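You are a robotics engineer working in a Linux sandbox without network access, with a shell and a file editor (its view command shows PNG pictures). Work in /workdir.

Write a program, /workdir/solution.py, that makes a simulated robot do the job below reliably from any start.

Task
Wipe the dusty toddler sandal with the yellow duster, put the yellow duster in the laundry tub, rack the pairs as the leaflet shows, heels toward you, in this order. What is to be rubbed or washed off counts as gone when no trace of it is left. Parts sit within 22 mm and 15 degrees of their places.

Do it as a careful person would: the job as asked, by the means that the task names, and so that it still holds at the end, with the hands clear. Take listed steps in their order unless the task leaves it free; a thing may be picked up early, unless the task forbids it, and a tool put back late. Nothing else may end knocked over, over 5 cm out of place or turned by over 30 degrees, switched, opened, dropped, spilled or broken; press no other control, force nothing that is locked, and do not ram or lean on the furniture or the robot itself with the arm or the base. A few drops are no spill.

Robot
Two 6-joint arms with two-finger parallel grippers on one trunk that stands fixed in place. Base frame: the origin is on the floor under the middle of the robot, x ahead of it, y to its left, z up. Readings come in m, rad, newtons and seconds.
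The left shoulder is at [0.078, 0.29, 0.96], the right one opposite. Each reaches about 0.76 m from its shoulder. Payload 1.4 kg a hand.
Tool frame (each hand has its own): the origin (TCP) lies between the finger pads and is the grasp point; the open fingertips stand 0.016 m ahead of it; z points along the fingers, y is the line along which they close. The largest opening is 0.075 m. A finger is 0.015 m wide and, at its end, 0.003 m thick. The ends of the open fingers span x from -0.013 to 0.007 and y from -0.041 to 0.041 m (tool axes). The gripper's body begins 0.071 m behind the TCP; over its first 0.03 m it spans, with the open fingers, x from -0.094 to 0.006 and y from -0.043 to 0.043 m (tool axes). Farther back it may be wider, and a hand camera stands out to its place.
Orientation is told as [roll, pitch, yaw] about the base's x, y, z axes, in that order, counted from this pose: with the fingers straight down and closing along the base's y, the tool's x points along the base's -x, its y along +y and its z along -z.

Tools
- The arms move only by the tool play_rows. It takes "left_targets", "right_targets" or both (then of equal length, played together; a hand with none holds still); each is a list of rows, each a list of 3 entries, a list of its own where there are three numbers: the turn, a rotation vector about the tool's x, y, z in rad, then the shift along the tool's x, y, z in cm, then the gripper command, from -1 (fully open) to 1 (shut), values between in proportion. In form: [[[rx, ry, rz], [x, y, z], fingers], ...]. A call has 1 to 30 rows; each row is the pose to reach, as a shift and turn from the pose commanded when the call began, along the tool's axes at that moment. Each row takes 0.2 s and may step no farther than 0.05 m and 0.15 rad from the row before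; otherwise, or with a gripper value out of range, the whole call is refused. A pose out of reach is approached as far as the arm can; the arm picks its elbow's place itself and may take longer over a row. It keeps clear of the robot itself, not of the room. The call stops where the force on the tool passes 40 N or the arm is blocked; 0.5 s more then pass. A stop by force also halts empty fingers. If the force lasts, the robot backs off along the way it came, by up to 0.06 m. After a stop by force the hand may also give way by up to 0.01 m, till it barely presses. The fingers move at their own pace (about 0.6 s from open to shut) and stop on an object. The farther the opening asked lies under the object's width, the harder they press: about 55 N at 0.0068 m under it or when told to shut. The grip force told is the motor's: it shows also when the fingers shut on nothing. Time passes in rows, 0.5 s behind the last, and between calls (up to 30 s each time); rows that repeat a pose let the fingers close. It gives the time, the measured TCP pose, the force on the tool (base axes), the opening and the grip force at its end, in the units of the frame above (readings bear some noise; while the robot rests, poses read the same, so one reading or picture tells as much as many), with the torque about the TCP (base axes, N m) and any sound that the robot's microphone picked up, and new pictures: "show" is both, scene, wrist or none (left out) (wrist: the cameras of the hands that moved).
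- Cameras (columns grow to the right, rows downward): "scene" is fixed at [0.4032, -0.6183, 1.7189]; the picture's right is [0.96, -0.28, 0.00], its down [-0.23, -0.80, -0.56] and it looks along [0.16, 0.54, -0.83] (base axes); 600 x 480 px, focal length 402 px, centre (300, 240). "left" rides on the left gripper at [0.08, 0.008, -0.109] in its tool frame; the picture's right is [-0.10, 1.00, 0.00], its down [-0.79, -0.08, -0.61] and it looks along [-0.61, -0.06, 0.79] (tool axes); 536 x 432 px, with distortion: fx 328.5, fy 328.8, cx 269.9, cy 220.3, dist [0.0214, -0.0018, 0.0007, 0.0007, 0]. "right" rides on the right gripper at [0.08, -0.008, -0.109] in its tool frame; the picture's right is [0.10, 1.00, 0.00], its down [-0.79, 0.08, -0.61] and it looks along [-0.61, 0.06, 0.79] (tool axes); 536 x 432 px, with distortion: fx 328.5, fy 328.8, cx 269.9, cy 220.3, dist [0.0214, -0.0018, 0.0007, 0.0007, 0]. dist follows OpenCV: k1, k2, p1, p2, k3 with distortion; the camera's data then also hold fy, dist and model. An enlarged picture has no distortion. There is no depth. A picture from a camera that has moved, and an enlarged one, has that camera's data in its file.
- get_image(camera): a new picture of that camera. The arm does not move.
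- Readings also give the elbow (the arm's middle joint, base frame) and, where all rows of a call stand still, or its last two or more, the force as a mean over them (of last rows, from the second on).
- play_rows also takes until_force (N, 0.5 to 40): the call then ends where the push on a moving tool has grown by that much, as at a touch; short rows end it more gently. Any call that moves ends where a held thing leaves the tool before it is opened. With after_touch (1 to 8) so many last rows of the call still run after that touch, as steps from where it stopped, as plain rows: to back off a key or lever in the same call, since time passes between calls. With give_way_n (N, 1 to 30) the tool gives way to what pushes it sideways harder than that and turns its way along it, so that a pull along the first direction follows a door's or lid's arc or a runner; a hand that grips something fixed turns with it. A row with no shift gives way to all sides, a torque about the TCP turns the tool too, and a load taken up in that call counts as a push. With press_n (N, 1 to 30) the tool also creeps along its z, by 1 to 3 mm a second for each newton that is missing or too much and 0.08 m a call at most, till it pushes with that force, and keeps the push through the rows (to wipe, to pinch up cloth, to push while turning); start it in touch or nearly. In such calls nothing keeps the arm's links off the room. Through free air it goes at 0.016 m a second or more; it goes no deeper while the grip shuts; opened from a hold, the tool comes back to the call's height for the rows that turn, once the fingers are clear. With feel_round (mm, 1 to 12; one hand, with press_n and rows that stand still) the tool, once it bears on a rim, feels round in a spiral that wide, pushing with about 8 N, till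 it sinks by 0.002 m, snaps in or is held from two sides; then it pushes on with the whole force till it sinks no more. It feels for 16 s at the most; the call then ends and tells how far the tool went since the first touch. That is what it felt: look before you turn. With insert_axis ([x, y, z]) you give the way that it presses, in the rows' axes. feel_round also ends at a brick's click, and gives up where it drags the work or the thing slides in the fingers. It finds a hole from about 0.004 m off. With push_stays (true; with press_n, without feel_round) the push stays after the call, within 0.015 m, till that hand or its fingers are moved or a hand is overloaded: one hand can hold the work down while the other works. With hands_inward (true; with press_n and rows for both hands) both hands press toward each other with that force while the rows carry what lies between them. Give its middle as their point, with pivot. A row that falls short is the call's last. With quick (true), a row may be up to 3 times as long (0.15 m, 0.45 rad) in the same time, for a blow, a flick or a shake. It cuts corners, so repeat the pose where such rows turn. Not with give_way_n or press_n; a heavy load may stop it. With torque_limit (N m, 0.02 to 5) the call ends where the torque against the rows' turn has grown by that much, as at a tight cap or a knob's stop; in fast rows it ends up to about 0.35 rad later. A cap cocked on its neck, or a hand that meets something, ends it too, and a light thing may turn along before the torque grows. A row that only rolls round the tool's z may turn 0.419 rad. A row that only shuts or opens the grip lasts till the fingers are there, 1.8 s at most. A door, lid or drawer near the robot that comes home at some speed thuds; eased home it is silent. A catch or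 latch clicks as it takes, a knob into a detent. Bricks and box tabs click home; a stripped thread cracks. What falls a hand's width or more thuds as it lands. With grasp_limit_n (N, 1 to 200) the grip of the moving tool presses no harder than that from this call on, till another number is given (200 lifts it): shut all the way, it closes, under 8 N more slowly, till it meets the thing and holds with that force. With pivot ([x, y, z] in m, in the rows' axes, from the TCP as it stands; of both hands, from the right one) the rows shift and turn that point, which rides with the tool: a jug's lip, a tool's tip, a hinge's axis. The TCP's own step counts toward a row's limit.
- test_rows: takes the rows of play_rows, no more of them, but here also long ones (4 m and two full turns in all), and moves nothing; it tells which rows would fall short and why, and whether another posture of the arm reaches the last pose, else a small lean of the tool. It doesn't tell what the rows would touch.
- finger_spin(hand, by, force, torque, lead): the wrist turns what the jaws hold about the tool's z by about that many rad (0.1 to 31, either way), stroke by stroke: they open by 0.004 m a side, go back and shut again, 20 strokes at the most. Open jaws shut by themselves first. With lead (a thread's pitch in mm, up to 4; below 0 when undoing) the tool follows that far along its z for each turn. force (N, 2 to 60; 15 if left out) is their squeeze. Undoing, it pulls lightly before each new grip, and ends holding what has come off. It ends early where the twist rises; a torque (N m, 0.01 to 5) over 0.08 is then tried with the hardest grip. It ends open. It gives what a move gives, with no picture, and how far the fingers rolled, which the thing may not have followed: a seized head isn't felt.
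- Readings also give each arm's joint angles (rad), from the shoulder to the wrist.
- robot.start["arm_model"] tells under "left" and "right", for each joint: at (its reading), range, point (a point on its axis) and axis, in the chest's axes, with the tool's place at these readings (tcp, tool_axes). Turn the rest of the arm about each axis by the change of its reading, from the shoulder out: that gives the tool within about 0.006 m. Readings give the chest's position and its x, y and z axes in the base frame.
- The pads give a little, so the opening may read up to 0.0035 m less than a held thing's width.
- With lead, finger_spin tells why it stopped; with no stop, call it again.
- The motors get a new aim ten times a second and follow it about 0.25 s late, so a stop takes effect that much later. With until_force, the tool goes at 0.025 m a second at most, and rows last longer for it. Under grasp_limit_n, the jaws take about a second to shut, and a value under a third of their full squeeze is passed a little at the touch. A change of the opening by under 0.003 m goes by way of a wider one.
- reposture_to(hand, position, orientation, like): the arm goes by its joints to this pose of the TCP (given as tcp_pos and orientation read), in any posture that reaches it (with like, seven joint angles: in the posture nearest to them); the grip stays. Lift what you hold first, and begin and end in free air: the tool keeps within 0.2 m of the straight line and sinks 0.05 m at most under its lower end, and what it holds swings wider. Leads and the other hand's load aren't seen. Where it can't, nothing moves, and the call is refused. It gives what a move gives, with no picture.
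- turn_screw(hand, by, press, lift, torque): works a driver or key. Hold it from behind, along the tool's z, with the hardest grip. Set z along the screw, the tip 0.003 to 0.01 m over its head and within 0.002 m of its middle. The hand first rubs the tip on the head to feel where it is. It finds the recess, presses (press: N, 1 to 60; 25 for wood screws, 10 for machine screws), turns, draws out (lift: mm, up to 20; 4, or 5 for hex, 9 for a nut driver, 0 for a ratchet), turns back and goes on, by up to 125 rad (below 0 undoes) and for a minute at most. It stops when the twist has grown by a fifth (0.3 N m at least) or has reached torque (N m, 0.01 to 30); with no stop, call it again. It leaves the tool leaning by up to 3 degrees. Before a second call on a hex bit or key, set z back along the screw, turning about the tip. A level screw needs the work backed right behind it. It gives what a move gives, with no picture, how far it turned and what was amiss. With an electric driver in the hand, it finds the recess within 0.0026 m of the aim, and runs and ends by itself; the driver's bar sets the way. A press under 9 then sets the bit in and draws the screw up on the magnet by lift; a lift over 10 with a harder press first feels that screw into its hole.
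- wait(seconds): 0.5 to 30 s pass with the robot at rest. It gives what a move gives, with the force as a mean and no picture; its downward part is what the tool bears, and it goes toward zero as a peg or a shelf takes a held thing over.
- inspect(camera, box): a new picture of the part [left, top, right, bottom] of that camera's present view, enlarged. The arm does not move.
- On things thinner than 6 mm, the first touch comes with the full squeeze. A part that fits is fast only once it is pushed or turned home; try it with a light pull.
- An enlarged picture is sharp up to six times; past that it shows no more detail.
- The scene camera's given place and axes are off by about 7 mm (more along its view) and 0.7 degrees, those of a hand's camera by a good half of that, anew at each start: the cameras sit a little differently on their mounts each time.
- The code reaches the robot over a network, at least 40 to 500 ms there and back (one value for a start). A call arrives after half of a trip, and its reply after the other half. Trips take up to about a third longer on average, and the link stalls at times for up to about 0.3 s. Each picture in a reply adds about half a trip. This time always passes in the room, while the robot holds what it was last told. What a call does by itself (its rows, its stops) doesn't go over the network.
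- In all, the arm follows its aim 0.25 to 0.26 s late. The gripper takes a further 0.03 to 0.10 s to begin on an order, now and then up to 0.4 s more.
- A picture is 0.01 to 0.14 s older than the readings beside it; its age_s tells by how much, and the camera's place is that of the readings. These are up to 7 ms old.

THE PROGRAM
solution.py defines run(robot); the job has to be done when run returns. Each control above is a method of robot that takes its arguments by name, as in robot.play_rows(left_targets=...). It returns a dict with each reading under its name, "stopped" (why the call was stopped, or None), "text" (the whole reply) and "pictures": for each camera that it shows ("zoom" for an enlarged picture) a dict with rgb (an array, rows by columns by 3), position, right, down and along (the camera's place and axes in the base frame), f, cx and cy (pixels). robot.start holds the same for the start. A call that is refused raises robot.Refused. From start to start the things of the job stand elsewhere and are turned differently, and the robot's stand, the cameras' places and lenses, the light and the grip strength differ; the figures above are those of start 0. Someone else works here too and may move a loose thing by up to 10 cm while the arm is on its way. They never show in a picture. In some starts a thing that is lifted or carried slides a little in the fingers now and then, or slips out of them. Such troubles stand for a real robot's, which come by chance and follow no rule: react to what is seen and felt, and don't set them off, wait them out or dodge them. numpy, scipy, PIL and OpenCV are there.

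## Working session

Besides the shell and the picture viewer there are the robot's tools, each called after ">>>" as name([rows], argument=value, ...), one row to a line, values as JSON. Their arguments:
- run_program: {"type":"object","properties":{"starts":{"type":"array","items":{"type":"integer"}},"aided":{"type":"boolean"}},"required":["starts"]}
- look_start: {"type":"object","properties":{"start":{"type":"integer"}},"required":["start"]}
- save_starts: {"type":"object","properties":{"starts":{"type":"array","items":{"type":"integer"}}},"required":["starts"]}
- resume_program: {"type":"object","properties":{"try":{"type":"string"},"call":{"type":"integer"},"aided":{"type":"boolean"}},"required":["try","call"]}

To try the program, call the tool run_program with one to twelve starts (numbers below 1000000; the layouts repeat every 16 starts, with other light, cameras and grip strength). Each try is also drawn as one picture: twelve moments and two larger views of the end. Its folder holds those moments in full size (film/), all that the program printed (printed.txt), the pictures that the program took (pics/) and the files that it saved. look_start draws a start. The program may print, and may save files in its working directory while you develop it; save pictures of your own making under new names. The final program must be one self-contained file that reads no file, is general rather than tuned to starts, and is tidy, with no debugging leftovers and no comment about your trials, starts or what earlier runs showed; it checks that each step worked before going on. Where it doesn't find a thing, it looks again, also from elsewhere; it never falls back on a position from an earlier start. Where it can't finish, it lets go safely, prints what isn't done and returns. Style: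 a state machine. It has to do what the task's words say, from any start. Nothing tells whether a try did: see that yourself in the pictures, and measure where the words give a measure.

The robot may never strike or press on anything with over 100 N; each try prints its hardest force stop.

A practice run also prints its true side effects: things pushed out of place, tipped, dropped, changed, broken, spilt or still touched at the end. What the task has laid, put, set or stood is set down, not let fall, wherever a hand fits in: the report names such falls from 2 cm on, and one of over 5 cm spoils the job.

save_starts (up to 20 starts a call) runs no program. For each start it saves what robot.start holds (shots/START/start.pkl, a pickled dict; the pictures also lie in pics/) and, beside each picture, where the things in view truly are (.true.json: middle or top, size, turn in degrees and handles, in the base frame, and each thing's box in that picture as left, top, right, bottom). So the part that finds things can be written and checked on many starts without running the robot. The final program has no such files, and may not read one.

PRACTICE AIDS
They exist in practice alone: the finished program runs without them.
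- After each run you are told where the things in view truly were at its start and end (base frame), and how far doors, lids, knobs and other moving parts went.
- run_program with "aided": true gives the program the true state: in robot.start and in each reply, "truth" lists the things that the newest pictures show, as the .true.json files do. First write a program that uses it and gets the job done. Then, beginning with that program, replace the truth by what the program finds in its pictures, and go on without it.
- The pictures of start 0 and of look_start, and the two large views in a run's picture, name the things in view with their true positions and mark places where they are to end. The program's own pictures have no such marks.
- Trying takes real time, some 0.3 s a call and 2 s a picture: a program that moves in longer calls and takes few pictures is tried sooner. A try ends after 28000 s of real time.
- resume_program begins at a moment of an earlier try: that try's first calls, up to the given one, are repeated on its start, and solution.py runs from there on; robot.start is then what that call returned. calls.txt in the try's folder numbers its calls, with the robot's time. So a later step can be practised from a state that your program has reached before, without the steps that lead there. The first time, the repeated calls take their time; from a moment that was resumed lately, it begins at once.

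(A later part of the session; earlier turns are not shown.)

```bash
cd /workdir; ls; ls src dev runs; wc -l src/*.py; cat src/00_head.py src/05_things.py src/10_geometry.py
```

```text
dev
pics
runs
shots
solution.py
src
start0
dev:
a.png
b.png
colours.pkl
colours.py
data.py
e1.py
e2.py
e3.py
e4.py
e5.py
e6.py
e7.py
env.py
fit.pkl
fitshape.py
fitshape2.py
handerr.pkl
hdr.py
kin.py
lib0.py
m0.png
m12.png
m6.png
montage.py
mounts.pkl
shifts.pkl
show.py
t_survey.py
util.py

runs:
002_start1
003_start8
004_start8
005_start8
006_start12
007_start6
008_start6
009_start6
010_start6
011_start6
012_start6
013_start0
013_start1
014_start10
014_start11
014_start12
014_start13
014_start2
014_start3
014_start4
014_start5
014_start6
014_start7
014_start8
014_start9
015_start14
015_start15
016_start8

src:
00_head.py
05_things.py
10_geometry.py
20_shapes.py
30_vision.py
40_scene.py
50_arm.py
   18 src/00_head.py
   57 src/05_things.py
  126 src/10_geometry.py
  141 src/20_shapes.py
  242 src/30_vision.py
  193 src/40_scene.py
   63 src/50_arm.py
  840 total
import copy
from collections import namedtuple
from functools import cached_property

import cv2
import numpy as np
from scipy import ndimage
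from scipy.interpolate import CubicSpline
from scipy.optimize import least_squares
from scipy.spatial.transform import Rotation

UP = np.array([0.0, 0.0, 1.0])
FINGERS_DOWN = np.diag([-1.0, 1.0, -1.0])
SIDES = {"left": 1.0, "right": -1.0}
FULL_OPENING = 0.075
deg = np.radians


# ---------------------------------------------------------------- the things of the job

TABLE = 0.74
RACK_TOP = 0.04

# A kind of shoe: curves round it from the sole up (see ring), the colours between them, its straps (see arch),
# its most telling colour, and how high above the sole the fingers take it.
Kind = namedtuple("Kind", "rings bands straps colour grip_height")
KINDS = {
    "clog": Kind(
        [(-67, 69, 21, 22, 25, 24, 0, 0, 0, 0, 3),
         (-71, 71, 24, 24, 28, 26, 12, 12, 12, 13, 15),
         (-70, 66, 23, 24, 26, 25, 21, 20, 22, 27, 31),
         (-71, 46, 21, 23, 25, 24, 24, 25, 26, 37, 43),
         (-68, 24, 21, 22, 22, 20, 25, 25, 25, 33, 49)],
        ["pink", "pink", "pink", "pink", "lining"], [], "pink", 0.025),
    "sandal": Kind(
        [(-69, 69, 22, 21, 26, 25, 0, 0, 0, 0, 3),
         (-73, 72, 23, 22, 28, 24, 6, 6, 6, 6, 8),
         (-71, 72, 23, 23, 27, 26, 12, 14, 12, 10, 14),
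         (-72, 70, 22, 22, 25, 23, 17, 17, 14, 12, 15)],
        ["tan", "tan", "footbed", "footbed"], [((6, 26, 12, 47), (25, 28, 12, 44)), ((33, 28, 13, 38), (50, 24, 13, 34))], "pink", 0.016),
    "trainer": Kind(
        [(-72, 67, 23, 20, 24, 19, 1, 0, 0, 1, 8),
         (-74, 72, 22, 21, 25, 22, 9, 8, 7, 8, 11),
         (-71, 72, 22, 19, 24, 23, 23, 22, 16, 11, 14),
         (-71, 65, 20, 20, 22, 20, 38, 36, 32, 26, 28),
         (-68, 27, 18, 19, 18, 12, 57, 50, 48, 46, 45),
         (-64, -11, 14, 18, 15, 13, 70, 61, 56, 59, 63)],
        ["white", "white", "blue", "blue", "blue", "black"], [], "blue", 0.04),
    "slip-on": Kind(
        [(-71, 68, 21, 19, 24, 19, 1, 0, 0, 1, 6),
         (-73, 72, 21, 19, 23, 22, 14, 17, 12, 10, 13),
         (-70, 66, 20, 19, 21, 19, 30, 28, 25, 22, 24),
         (-69, 34, 18, 18, 16, 12, 46, 44, 39, 34, 36),
         (-64, 7, 16, 17, 14, 12, 55, 46, 44, 41, 42)],
        ["black", "red", "red", "red", "black"], [], "red", 0.03),
}

# The leaflet's steps in their order: kind, foot (1 left, -1 right), place to the left of the rack's middle.
LEAFLET = [("clog", 1, 0.255), ("clog", -1, 0.185), ("sandal", 1, 0.108), ("sandal", -1, 0.038),
           ("trainer", 1, -0.038), ("trainer", -1, -0.108), ("slip-on", 1, -0.185), ("slip-on", -1, -0.255)]

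# Colours in logarithmic red-green and blue-green contrast and brightness:
# hue (degrees), saturation, its spread, spread across the hue, brightness, its spread.
COLOURS = {
    "pink": (22, 0.26, 0.09, 0.04, 5.0, 0.5), "lining": (24, 0.32, 0.11, 0.03, 5.0, 0.45),
    "red": (12, 0.47, 0.11, 0.04, 4.3, 0.7), "blue": (121, 0.20, 0.07, 0.03, 4.1, 0.7),
    "footbed": (130, 0.13, 0.06, 0.025, 5.0, 0.4), "white": (-20, 0.03, 0.05, 0.035, 4.9, 0.6),
    "black": (20, 0.03, 0.07, 0.04, 3.3, 0.6), "tan": (-60, 0.33, 0.12, 0.07, 4.3, 0.8),
    "wood": (-27, 0.44, 0.18, 0.05, 4.7, 0.45), "aqua": (154, 0.5, 0.2, 0.06, 4.6, 0.6),
    "yellow": (-82, 2.0, 0.6, 0.12, 4.3, 0.5), "dust": (-65, 0.15, 0.1, 0.025, 5.1, 0.35),
    "table": (0, 0.0, 0.025, 0.028, 4.8, 0.6),
}
HUES = {name: number for number, name in enumerate(COLOURS)}


# ---------------------------------------------------------------- geometry

def turn(vector):
    return Rotation.from_rotvec(vector).as_matrix()


def turn_vector(matrix):
    return Rotation.from_matrix(matrix).as_rotvec()


def about(axis, angle):
    """Rotation matrices about base axis 0, 1 or 2, for one angle or an array of them."""
    c, s = np.cos(angle), np.sin(angle)
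    i, j = (axis + 1) % 3, (axis + 2) % 3
    m = np.zeros(np.shape(angle) + (3, 3))
    m[..., axis, axis] = 1
    m[..., i, i], m[..., j, j], m[..., j, i], m[..., i, j] = c, c, s, -s
    return m


def attitude(yaw, tilt, lean=0.0):
    """Tool axes: fingers down, leaned sideways, tilted forward, then turned to the yaw."""
    return about(2, yaw) @ about(1, -tilt) @ about(0, lean) @ FINGERS_DOWN


def wrap(angle):
    return (angle + np.pi) % (2 * np.pi) - np.pi


def grid(*axes):
    """All combinations of the values along the axes, one to a row."""
    return np.stack(np.meshgrid(*axes, indexing="ij"), -1).reshape(-1, len(axes))


def span(half, step):
    n = int(round(half / step))
    return np.arange(-n, n + 1) * step


def placed(points, pose):
    """Points of a thing's own frame, for the thing standing at pose (x, y, z, heading)."""
    pose = np.asarray(pose, float)
    return points @ np.swapaxes(about(2, pose[..., 3]), -1, -2) + pose[..., None, :3]


def spot(point, pose):
    return placed(np.array([point], float), pose)[..., 0, :]


def unplaced(points, pose):
    return (points - pose[:3]) @ about(2, pose[3])


class Kinematics:
    """Closed-form model of one arm.

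    A posture holds: azimuth, rise of the upper arm, elbow bend, wrist bend, wrist swing, roll.
    """

    def __init__(self, model, chest):
        used = [0, 1, 3, 4, 5, 6]
        points = np.array(model["point"])[used] + chest
        axes = np.array(model["axis"])[used]
        tcp, tool = np.array(model["tcp"]) + chest, np.array(model["tool_axes"]).T
        along = np.linalg.lstsq(np.stack([axes[4], -axes[5]], 1), points[5] - points[4], rcond=None)[0]
        wrist = points[4] + along[0] * axes[4]
        self.base = np.array([points[0, 0], points[0, 1], points[1, 2]])
        self.offset = np.linalg.norm(points[1] - self.base)
        self.links = [np.linalg.norm(b - a) for a, b in
                      ((points[1], points[2]), (points[2], points[3]), (points[3], wrist))]
        self.wrist = tool.T @ (wrist - tcp)
        room = np.array(model["range"])[used] - np.array(model["at"])[used, None]
        now = self.solve(tcp, tool)[0]
        self.low, self.high = now + room[:, 0], now + room[:, 1]
        self.low[0], self.high[0] = -deg(100), deg(100)
        self.low[1], self.high[1] = now[1] - room[1, 1], now[1] - room[1, 0]
        self.low[2] = 0.25
        for joint in (4, 5):
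            self.high[joint] = (room[joint, 1] - room[joint, 0]) / 2
            self.low[joint] = -self.high[joint]

    def solve(self, position, axes):
        """Postures for tool poses, and by how much the arm is too short for them."""
        upper, fore, hand = self.links
        wrist = position + axes @ self.wrist - self.base
        azimuth = np.arctan2(wrist[..., 1], wrist[..., 0])
        m = about(2, -azimuth) @ axes @ FINGERS_DOWN
        tilt = np.arctan2(-m[..., 0, 2], m[..., 2, 2])
        swing = -np.arcsin(np.clip(m[..., 1, 2], -1, 1))
        roll = np.arctan2(m[..., 1, 0], m[..., 1, 1])
        out = np.hypot(wrist[..., 0], wrist[..., 1]) - self.offset - hand * np.sin(tilt)
        high = wrist[..., 2] + hand * np.cos(tilt)
        reach = np.hypot(out, high)
        bend = np.arccos(np.clip((reach ** 2 - upper ** 2 - fore ** 2) / (2 * upper * fore), -1, 1))
        rise = np.arctan2(high, out) + np.arctan2(fore * np.sin(bend), upper + fore * np.cos(bend))
        posture = np.stack([azimuth, rise, bend, rise - bend - tilt + np.pi / 2, swing, roll], -1)
        return posture, reach - upper - fore

    def posture(self, position, axes):
        return self.solve(position, axes)[0]

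    def slack(self, position, axes):
        """The least room (rad) that any joint has left at these tool poses; below 0 is out of reach."""
        posture, short = self.solve(position, axes)
        return np.minimum(posture - self.low, self.high - posture).min(-1) - 10 * np.maximum(short, 0)

    def chain(self, posture):
        """Shoulder, elbow, wrist joint, wrist centre and TCP of postures, and the tool's axes."""
        azimuth, rise, bend, wrist_bend, swing, roll = np.moveaxis(np.asarray(posture), -1, 0)
        out = about(2, azimuth)[..., 0]
        joints = [self.base + self.offset * out]
        for length, slope in zip(self.links, (rise, rise - bend, rise - bend - wrist_bend)):
            joints.append(joints[-1] + length * (np.cos(slope)[..., None] * out + np.sin(slope)[..., None] * UP))
        tilt = rise - bend - wrist_bend + np.pi / 2
        axes = about(2, azimuth) @ about(1, -tilt) @ about(0, swing) @ about(2, roll) @ FINGERS_DOWN
        joints.append(joints[-1] - axes @ self.wrist)
        return np.stack(joints, -2), axes

    def pose(self, posture):
        joints, axes = self.chain(posture)
        return joints[..., -1, :], axes

    def sweep(self, start, end, count=40):
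        """Tool poses on the way from one posture to another, all joints moving evenly."""
        return self.pose(start + np.linspace(0, 1, count + 1)[1:, None] * (end - start))
```

```bash
cd /workdir; cat src/20_shapes.py src/30_vision.py
```

```text
# ---------------------------------------------------------------- what the things look like

def covered(view, points, triangles, gap=0.004):
    """Which points lie behind one of the triangles, as the camera sees them."""
    at, depth = view.project(points)
    corners, far = view.project(np.swapaxes(triangles, 0, 1))
    low, high, nearest = corners.min(0).T, corners.max(0).T, far.min(0)
    near = np.flatnonzero((high[0] > at[:, 0].min()) & (low[0] < at[:, 0].max()) & (high[1] > at[:, 1].min())
                          & (low[1] < at[:, 1].max()) & (nearest > 0.02))
    p, t = np.nonzero((at[:, :1] >= low[0, near]) & (at[:, :1] <= high[0, near]) & (at[:, 1:] >= low[1, near])
                      & (at[:, 1:] <= high[1, near]) & (nearest[near] < depth[:, None] - gap))
    arms = corners[:, near[t]] - at[p]
    b, c = arms[[1, 2, 0]], arms[[2, 0, 1]]
    share = b[..., 0] * c[..., 1] - b[..., 1] * c[..., 0]
    share /= share.sum(0) + 1e-9
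    hit = (share.min(0) > -1e-4) & ((share * far[:, near[t]]).sum(0) < depth[p] - gap)
    return np.bincount(p[hit], minlength=len(points)) > 0


class Shape:
    """A surface of four-cornered faces. Each sheet is a grid of points with a colour for each band."""

    def __init__(self, sheets):
        points, faces, colours, count = [], [], [], 0
        for sheet, bands in sheets:
            index = count + np.arange(sheet[..., 0].size).reshape(sheet.shape[:2])
            faces.append(np.stack([index[:-1, :-1], index[:-1, 1:], index[1:, 1:], index[1:, :-1]], -1).reshape(-1, 4))
            colours += [band for band in bands for _ in range(sheet.shape[1] - 1)]
            points.append(sheet.reshape(-1, 3))
            count += index.size
        self.points = np.vstack(points)
        _, kept, same = np.unique(self.points.round(6) + 0.0, axis=0, return_index=True, return_inverse=True)
        self.faces = kept[same.ravel()][np.vstack(faces)]
        self.colours = np.array([HUES[colour] for colour in colours])
        corners = self.points[self.faces]
        self.middles = corners.mean(1)
        self.normals = np.cross(corners[:, 2] - corners[:, 0], corners[:, 3] - corners[:, 1]) / 2
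        self.triangles = np.vstack([corners[:, :3], corners[:, [0, 2, 3]]])
        sides = {}
        for number, face in enumerate(self.faces):
            for pair in zip(face, np.roll(face, 1)):
                if pair[0] != pair[1]:
                    sides.setdefault(tuple(sorted(pair)), []).append(number)
        self.edges = np.array(list(sides))
        self.sides = np.array([(f[0], f[-1]) for f in sides.values()])
        unit = self.normals / (np.linalg.norm(self.normals, axis=1, keepdims=True) + 1e-12)
        first, second = self.sides.T
        self.sharp = ((first == second) | (self.colours[first] != self.colours[second])
                      | ((unit[first] * unit[second]).sum(1) < 0.1)) & (self.colours[first] != HUES["table"])

    def marks(self, view, pose, others):
        """What shows of the shape at this pose: faces with their shares of the picture, and edges."""
        rays = unplaced(view.eye, pose) - self.middles
        facing = (rays * self.normals).sum(1) / np.linalg.norm(rays, axis=1) ** 3
        outline = facing[self.sides[:, 0]] * facing[self.sides[:, 1]] < 0
        edges = self.edges[self.sharp | outline]
        points = placed(np.vstack([self.middles, self.points[edges].mean(1)]), pose)
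        free = view.shows(points)
        if not free.any():
            return np.zeros(0, int), np.zeros(0), edges[:0]
        shown = ~covered(view, points, placed(self.triangles, pose))
        free &= shown & ~covered(view, points, others)
        count = len(facing)
        area = np.abs(facing) / (np.abs(facing) * shown[:count]).sum()
        return np.flatnonzero(free[:count]), area[free[:count]], edges[free[count:]]

    @cached_property
    def field(self):
        """Distances from the shape, taken as solid down to the ground: a grid's corner, its step, the values."""
        low, high = self.points.min(0) - 0.06, self.points.max(0) + 0.06
        low[2] = 0
        step = max(0.002, (high - low).max() / 160)
        size = np.ceil((high - low) / step).astype(int)
        tops = np.full(size[:2], -1, np.float32)
        corners = self.points[self.faces]
        for face in corners[np.argsort(corners[..., 2].max(1))]:
            cv2.fillConvexPoly(tops, ((face - low) / step).round().astype(np.int32)[:, 1::-1].copy(), face[:, 2].max())
        above = np.arange(size[2]) * step > np.where(tops > 0, tops, -1)[..., None]
        return low, step, (ndimage.distance_transform_edt(above) * step).astype(np.float32)

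    def distance(self, points):
        low, step, values = self.field
        index = np.clip(((points - low) / step + 0.5).astype(int), 0, np.array(values.shape) - 1)
        return values[index[..., 0], index[..., 1], index[..., 2]]


def ring(back, front, *sizes, count=28):
    """A closed curve round a shoe, from its ends, four half widths and five heights (mm, heel to toe)."""
    angle = np.linspace(0, 2 * np.pi, count + 1)
    along = (1 - np.cos(angle)) / 2
    stations = np.array([0.15, 0.4, 0.65, 0.85])
    width = CubicSpline(stations, sizes[:4] / (2 * np.sqrt(stations * (1 - stations))))(np.clip(along, 0.05, 0.95))
    height = CubicSpline(np.linspace(0, 1, 5), sizes[4:])(along)
    return np.stack([back + along * (front - back), -np.sin(angle) * width, height], -1) / 1000


def arch(along, half_width, foot, top):
    angle = np.linspace(0, np.pi, 11)
    return np.stack([np.full(11, along), half_width * np.cos(angle),
                     foot + (top - foot) * np.abs(np.sin(angle)) ** 0.8], -1) / 1000


def shoe_shape(kind, foot):
    """The surface of a shoe, toe along x. A left shoe (foot 1) curves to the right, its mate to the left."""
    rings = np.array([ring(*row) for row in kind.rings])
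    sheets = [(np.concatenate([rings, rings[-1:] * [1, 0, 1]]), kind.bands)]
    sheets += [(np.array([arch(*back), arch(*front)]), ["pink"]) for back, front in kind.straps]
    curve = CubicSpline(np.linspace(-0.075, 0.075, 6), np.array([0.3, 0.2, 1.2, 1.1, -1.0, -2.1]) / 1000)
    for sheet, _ in sheets:
        sheet[..., 1] += foot * curve(sheet[..., 0])
    return Shape(sheets)


def rack_shape():
    def band(profile, colour):
        return np.array([[(x, y, z) for x in np.linspace(-0.086, 0.075, 5)] for y, z in profile]), [colour]

    sheets = [band([(y - 0.0145, RACK_TOP), (y + 0.0145, RACK_TOP)], "wood") for y in span(0.285, 0.285 / 8)]
    for end in (1, -1):
        sheets.append(band([(end * 0.2995, RACK_TOP), (end * 0.2995, 0.031)], "wood"))
        sheets.append(band([(end * 0.3, 0.0), (end * 0.33, 0.0)], "table"))
    rail = ((0.075, RACK_TOP), (0.075, 0.062), (0.086, 0.062), (0.086, RACK_TOP))
    return Shape(sheets + [(np.array([[(x, y, z) for y in span(0.3, 0.05)] for x, z in rail]), ["wood"] * 3)])


def tub_shape():
    angle = np.linspace(0, 2 * np.pi, 41)
    outline = np.stack([np.cos(angle), np.sin(angle), 0 * angle], -1)
    outline /= (outline ** 14).sum(1, keepdims=True) ** (1 / 14)
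    levels = ((0.95, 0.0), (1.0, 0.044), (0.93, 0.004), (0.5, 0.004), (0.0, 0.004))
    return Shape([(np.array([outline * [0.097, 0.09, 0] * size + z * UP for size, z in levels]), ["aqua"] * 4)])


def block_shape(half_length, half_width, height, colour):
    """A rounded block, for things that only have to be kept clear of."""
    angle = np.linspace(0, 2 * np.pi, 25)
    outline = np.stack([np.cos(angle), np.sin(angle), 0 * angle], -1)
    outline *= [half_length, half_width, 0] / (outline ** 4).sum(1, keepdims=True) ** 0.25
    return Shape([(np.array([outline, outline + height * UP, 0 * outline + height * UP]), [colour] * 2)])


# ---------------------------------------------------------------- reading pictures

class View:
    """A picture and the camera that took it."""

    def __init__(self, picture):
        rgb, self.f = np.ascontiguousarray(picture["rgb"]), float(picture["f"])
        self.centre = np.array([picture["cx"], picture["cy"]], float)
        self.eye = np.array(picture["position"], float)
        self.axes = Rotation.from_matrix(np.stack([picture[k] for k in ("right", "down", "along")], 1)).as_matrix()
        self.size = np.array(rgb.shape[1::-1])
        if picture.get("dist") is not None:
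            lens = np.array([[self.f, 0, self.centre[0]], [0, picture["fy"], self.centre[1]], [0, 0, 1]])
            rgb = cv2.undistort(rgb, lens, np.array(picture["dist"]))
        self.rgb, self.slopes = rgb, {}
        red, green, blue = np.moveaxis(np.log(cv2.GaussianBlur(rgb.astype(np.float32), (0, 0), 0.7) + 12), -1, 0)
        self.tones = np.stack([red - green, blue - green, (red + green + blue) / 3], -1)
        tones = self.tones[::4, ::4].reshape(-1, 3)
        grey = tones[(np.abs(tones[:, :2]).max(1) < 0.15) & (tones[:, 2] < 5.5)]
        if len(grey) > 200:
            self.tones[..., :2] -= np.median(grey[:, :2], 0)
        self.likeness = self.colour_likeness()
        self.yellow = ndimage.binary_opening((self.likeness[HUES["yellow"]] > 0.5) & (self.tones[..., 1] < -0.7))
        self.hidden = cv2.dilate(self.yellow.astype(np.uint8), np.ones((5, 5)))
        self.pivot = self.eye

    def project(self, points):
        local = (points - self.eye) @ self.axes
        depth = np.maximum(local[..., 2], 0.01)
        return self.centre + self.f * local[..., :2] / depth[..., None], depth

    def shows(self, points):
        at = self.project(points)[0].round().astype(int)
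        inside = np.clip(at, 8, self.size - 9)
        return (at == inside).all(-1) & (self.hidden[inside[..., 1], inside[..., 0]] == 0)

    def onto(self, pixels, height):
        """Where the rays through these pixels meet a level plane."""
        rays = np.concatenate([(pixels - self.centre) / self.f, np.ones_like(pixels[..., :1])], -1) @ self.axes.T
        return self.eye + rays * ((height - self.eye[2]) / np.minimum(rays[..., 2], -1e-3))[..., None]

    def scale(self, point):
        return self.f / self.project(point)[1]

    def swayed(self, sway):
        """The same picture from a camera shifted by sway[:3] and turned by sway[3:] about the pivot."""
        other, tip = copy.copy(self), turn(sway[3:])
        other.eye, other.axes = self.pivot + sway[:3] + tip @ (self.eye - self.pivot), tip @ self.axes
        return other

    def unswayed(self, points, sways):
        """Where the points would have to be to look as they do from each of the swayed cameras."""
        return self.pivot + (points - self.pivot - sways[:, None, :3]) @ turn(sways[:, 3:])

    def hide(self, triangles):
        """Leave out of all matching what lies behind these triangles."""
        for corners in self.project(triangles)[0].round().astype(np.int32):
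            cv2.fillConvexPoly(self.hidden, corners, 1)

    def colour_likeness(self):
        """For each pixel and colour, how much it speaks for (up to 1) or against (down to -1) that colour."""
        red, blue, light = np.moveaxis(self.tones, -1, 0).copy()
        odds = []
        for hue, saturation, spread, across, brightness, bright_spread in COLOURS.values():
            c, s = float(np.cos(deg(hue))), float(np.sin(deg(hue)))
            off = 1 + (((c * red + s * blue - saturation) / spread) ** 2 + ((c * blue - s * red) / across) ** 2
                       + ((light - brightness) / bright_spread) ** 2) / 6
            odds.append(0.01 + 1 / (spread * across * bright_spread * np.sqrt(off) * (off * off) ** 2))
        odds = np.array(odds)
        usual = (odds[HUES["table"]] + odds.mean(0)) / 2
        odds[HUES["footbed"]] += odds[HUES["dust"]]
        glare = self.rgb.min(2) > 240
        return np.clip(np.log(odds / usual) / 2.5, -1, 1) * (1 - 0.8 * glare.astype(np.float32))

    def colour(self, points, colours):
        """The likeness of the pixels at these points to the colours with these numbers."""
        at = self.project(points)[0].round().astype(int)
        inside = np.clip(at, 0, self.size - 1)
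        return self.likeness[colours, inside[..., 1], inside[..., 0]] * (at == inside).all(-1)

    def edge(self, at, normals, blur):
        """How clearly (0 to 1) an edge with this normal runs through each pixel position."""
        level = max(0, int(round(2 * np.log2(blur / 0.7))))
        if level not in self.slopes:
            blur = 0.7 * 2 ** (level / 2)
            tones = cv2.GaussianBlur(self.tones * np.float32([2.2, 2.2, 1.7]), (0, 0), blur * 0.8) * (blur / 8)
            dx, dy = cv2.Sobel(tones, -1, 1, 0), cv2.Sobel(tones, -1, 0, 1)
            self.slopes[level] = np.stack([(dx * dx).sum(2), (dx * dy).sum(2), (dy * dy).sum(2)], -1)
        xx, xy, yy = np.moveaxis(cv2.remap(self.slopes[level], at.astype(np.float32), None, cv2.INTER_LINEAR), -1, 0)
        across = xx * normals[:, 0] ** 2 + 2 * xy * normals[:, 0] * normals[:, 1] + yy * normals[:, 1] ** 2
        clear = np.maximum(np.sqrt(np.abs(across)) - np.sqrt(np.abs(xx + yy - across)), 0)
        return clear / (clear + 0.06)


NOTHING = np.zeros((0, 3, 3))
Fit = namedtuple("Fit", "pose colour edges share")


def merit(fit):
    return fit.colour + 2 * fit.edges


class Pattern:
    """What a shape at a pose shows in a view, behind the triangles of other things."""

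    def __init__(self, view, shape, pose, others=NOTHING):
        faces, self.areas, edges = shape.marks(view, pose, others)
        self.middles, self.colours = shape.middles[faces], shape.colours[faces]
        ends = view.project(placed(shape.points, pose))[0][edges]
        run = ends[:, 1] - ends[:, 0]
        self.lengths = np.linalg.norm(run, axis=1) + 1e-6
        self.normals = run[:, ::-1] * [-1, 1] / self.lengths[:, None]
        self.points = shape.points[edges].mean(1)
        self.usable = len(edges) > 10 and self.areas.sum() > 0.1
        self.scale = np.median(view.scale(placed(self.points, pose))) if self.usable else 0.0

    def match(self, view, put, blur):
        """How well colours and edges (blurred by so many metres) agree with the picture, where `put` takes them."""
        colour = view.colour(put(self.middles), self.colours) @ self.areas
        edges = view.edge(view.project(put(self.points))[0], self.normals, blur * self.scale) @ self.lengths
        return colour, edges / self.lengths.sum()

    def rate(self, view, pose):
        if not self.usable:
            return Fit(pose, 0.0, 0.0, 0.0)
        colour, edges = self.match(view, lambda points: placed(points, pose[None]), 0.0007)
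        return Fit(pose, colour[0] / self.areas.sum(), edges[0], self.areas.sum())

    def pulls(self, view, at, reach):
        """For each piece of edge, the way (mm) to the nearest clear edge in the picture, and its weight."""
        per_mm, steps = self.scale / 1000, span(reach, reach / 12)
        clear = view.edge(at + (steps * per_mm)[:, None, None] * self.normals, self.normals, 0.25 * reach * per_mm)
        best = (clear * np.exp(-1.4 * (steps / reach) ** 2)[:, None]).argmax(0)
        trust = clear[best, np.arange(len(best))] ** 2 / (1 + (3 * steps[best] / reach) ** 2)
        return steps[best], np.minimum(self.lengths / per_mm, 12) / 15 * trust


def patterns(view, shapes, poses, others=NOTHING):
    solids = [placed(shape.triangles, pose) for shape, pose in zip(shapes, poses)]
    return [Pattern(view, shape, pose, np.vstack([others] + solids[:i] + solids[i + 1:]))
            for i, (shape, pose) in enumerate(zip(shapes, poses))]


def near_colour(view, colour, places, radius):
    """Those of a grid of places (rows, columns, xyz) that have a patch of the colour within the radius."""
    patch = ndimage.uniform_filter(view.colour(places + 0.03 * UP, HUES[colour]), 3) > 0.35
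    step = np.linalg.norm(places[1, 0, :2] - places[0, 0, :2])
    return places[(ndimage.distance_transform_edt(~patch) * step <= radius) & view.shows(places) & patch.any()]


def search(view, shape, places, headings, others=NOTHING, count=6, apart=0.025):
    """The best rough matches of a shape among these places (x, y, z) and headings, no two of them alike."""
    found = [np.zeros((0, 5))]
    tiles = np.floor(places[:, :2] / 0.09)
    for tile in np.unique(tiles, axis=0):
        part = places[(tiles == tile).all(1)]
        for heading in headings:
            pattern = Pattern(view, shape, np.r_[part.mean(0), heading], others)
            if pattern.usable:
                poses = np.c_[part, np.full(len(part), heading)]
                colour, edges = pattern.match(view, lambda points: placed(points, poses), 0.0035)
                found.append(np.c_[poses, colour + 2 * edges])
    found, best = np.vstack(found), []
    while len(best) < count and len(found):
        best.append(found[found[:, 4].argmax(), :4])
        found = found[(np.linalg.norm(found[:, :3] - best[-1][:3], axis=1) > apart)
                      | (np.cos(found[:, 3] - best[-1][3]) < 0.7)]
    return best


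def adjust(view, shapes, poses, give, sway_give, sway, others, reaches):
    """Pull the edges of shapes onto those of the picture, looking so many mm far in turn.

    Each shape may shift and turn by about `give`, and the camera may sway by about `sway_give`.
    """
    stiffness = np.r_[sway_give, np.tile([give[0], give[0], give[1]], len(shapes))] ** -2.0
    state = np.r_[sway, np.zeros(3 * len(shapes))]
    free = np.eye(4)[[0, 1, 3]]
    for number, reach in enumerate((*reaches, None)):
        camera, now = view.swayed(state[:6]), poses + state[6:].reshape(-1, 3) @ free
        if number % 3 == 0 or reach is None:
            seen = patterns(camera, shapes, now, others)
        if reach is None:
            return state[:6], [pattern.rate(camera, pose) for pattern, pose in zip(seen, now)]
        normal, pull = np.diag(stiffness), -stiffness * state
        cameras = [view.swayed(state[:6] + 1e-4 * unit) for unit in np.eye(6)]
        for i, pattern in enumerate(seen):
            if pattern.usable:
                points = placed(pattern.points, now[i])
                at = camera.project(points)[0]
                moved = [other.project(points)[0] for other in cameras]
                moved += list(camera.project(placed(pattern.points, now[i] + 1e-4 * free))[0])
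                slopes = ((np.array(moved) - at) * pattern.normals).sum(2) * 1e7 / pattern.scale
                ways, weights = pattern.pulls(camera, at, reach)
                index = np.r_[0:6, 6 + 3 * i:9 + 3 * i]
                normal[np.ix_(index, index)] += (slopes * weights) @ slopes.T
                pull[index] += (slopes * weights) @ ways
        state += np.linalg.solve(normal, pull)


def refine(view, shape, pose, others=NOTHING, reaches=(7, 5, 4, 3, 2, 1.5)):
    """The fit of one shape near a pose, in the picture of a camera whose place is taken as given."""
    return adjust(view, [shape], np.array([pose]), (0.03, 0.4), np.full(6, 1e-6), np.zeros(6), others, reaches)[1][0]


def find_camera(view, shapes, poses, give, sway_give):
    """By how much a camera is swayed from its given place, going by things at about known poses; and their fits."""
    random = np.random.default_rng(0)
    seen = [(pattern, pose) for pattern, pose in zip(patterns(view, shapes, poses), poses) if pattern.usable]
    sways = random.normal(size=(1500, 6)) * sway_give * 1.3
    for blur, scatter in ((0.006, 0.35), (0.004, 0.2), (0.0025, 0.0)):
        scores = -0.01 * ((sways / sway_give) ** 2).sum(1)
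        for pattern, pose in seen:
            colour, edges = pattern.match(view, lambda points: view.unswayed(placed(points, pose), sways), blur)
            scores += (colour / pattern.areas.sum() + 2 * edges) * min(1, pattern.lengths.sum() / 500)
        best = sways[np.argsort(-scores)[:20]]
        sways = np.vstack([best, np.repeat(best, 30, 0) + random.normal(size=(600, 6)) * sway_give * scatter])
    return adjust(view, shapes, poses, give, sway_give, best[0], NOTHING, (7, 5, 4, 3, 3, 2, 2, 1.5))


def finger_cover(position, axes, width):
    """Triangles that stand for what the gripper hides from its own camera."""
    finger = np.array([(0.005, 0.002, 0.019), (-0.005, -0.001, 0.018), (-0.085, 0.0, -0.062), (0.007, 0.034, -0.062)])
    both = [(finger + [0, width / 2, 0]) * [1, side, 1] for side in (1, -1)]
    body = np.array([(0.007, 0.08, -0.06), (0.007, -0.08, -0.06), (-0.09, -0.08, -0.06), (-0.09, 0.08, -0.06)])
    return position + np.array([quad[corners] for quad in both + [body] for corners in ([0, 1, 2], [0, 2, 3])]) @ axes.T


def mount_error(view, position, axes, width):
    """How far (tool axes) a hand's camera sits from its given place, going by the fingers' edges in its picture."""
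    lines = np.array([[(-45.5, 1.5, -29), (-5.5, 0, 16.5)], [(4.5, 3, 16.5), (6.5, 7, -14)], [(6.5, 7, -14), (6.5, 23, -51)]])
    lines = lines[[0, 0, 1, 2]] / 1000 + [0, width / 2, 0]
    lines = np.vstack([lines, lines * [1, -1, 1]])
    along = np.linspace(0.08, 0.92, 8)[:, None, None]
    points = position + (lines[:, 0] + along * (lines[:, 1] - lines[:, 0])).reshape(-1, 3) @ axes.T
    run = np.tile(np.diff(view.project(position + lines @ axes.T)[0], axis=1)[:, 0], (8, 1))
    normals = run[:, ::-1] * [-1, 1] / np.linalg.norm(run, axis=1, keepdims=True)
    errors = grid(span(0.008, 0.001), span(0.009, 0.0005), span(0.006, 0.001))
    clear = view.edge(view.project(points - (errors @ axes.T)[:, None])[0], normals, 1.4).mean(1)
    return errors[(clear - 1000 * (errors ** 2).sum(1)).argmax()]
```

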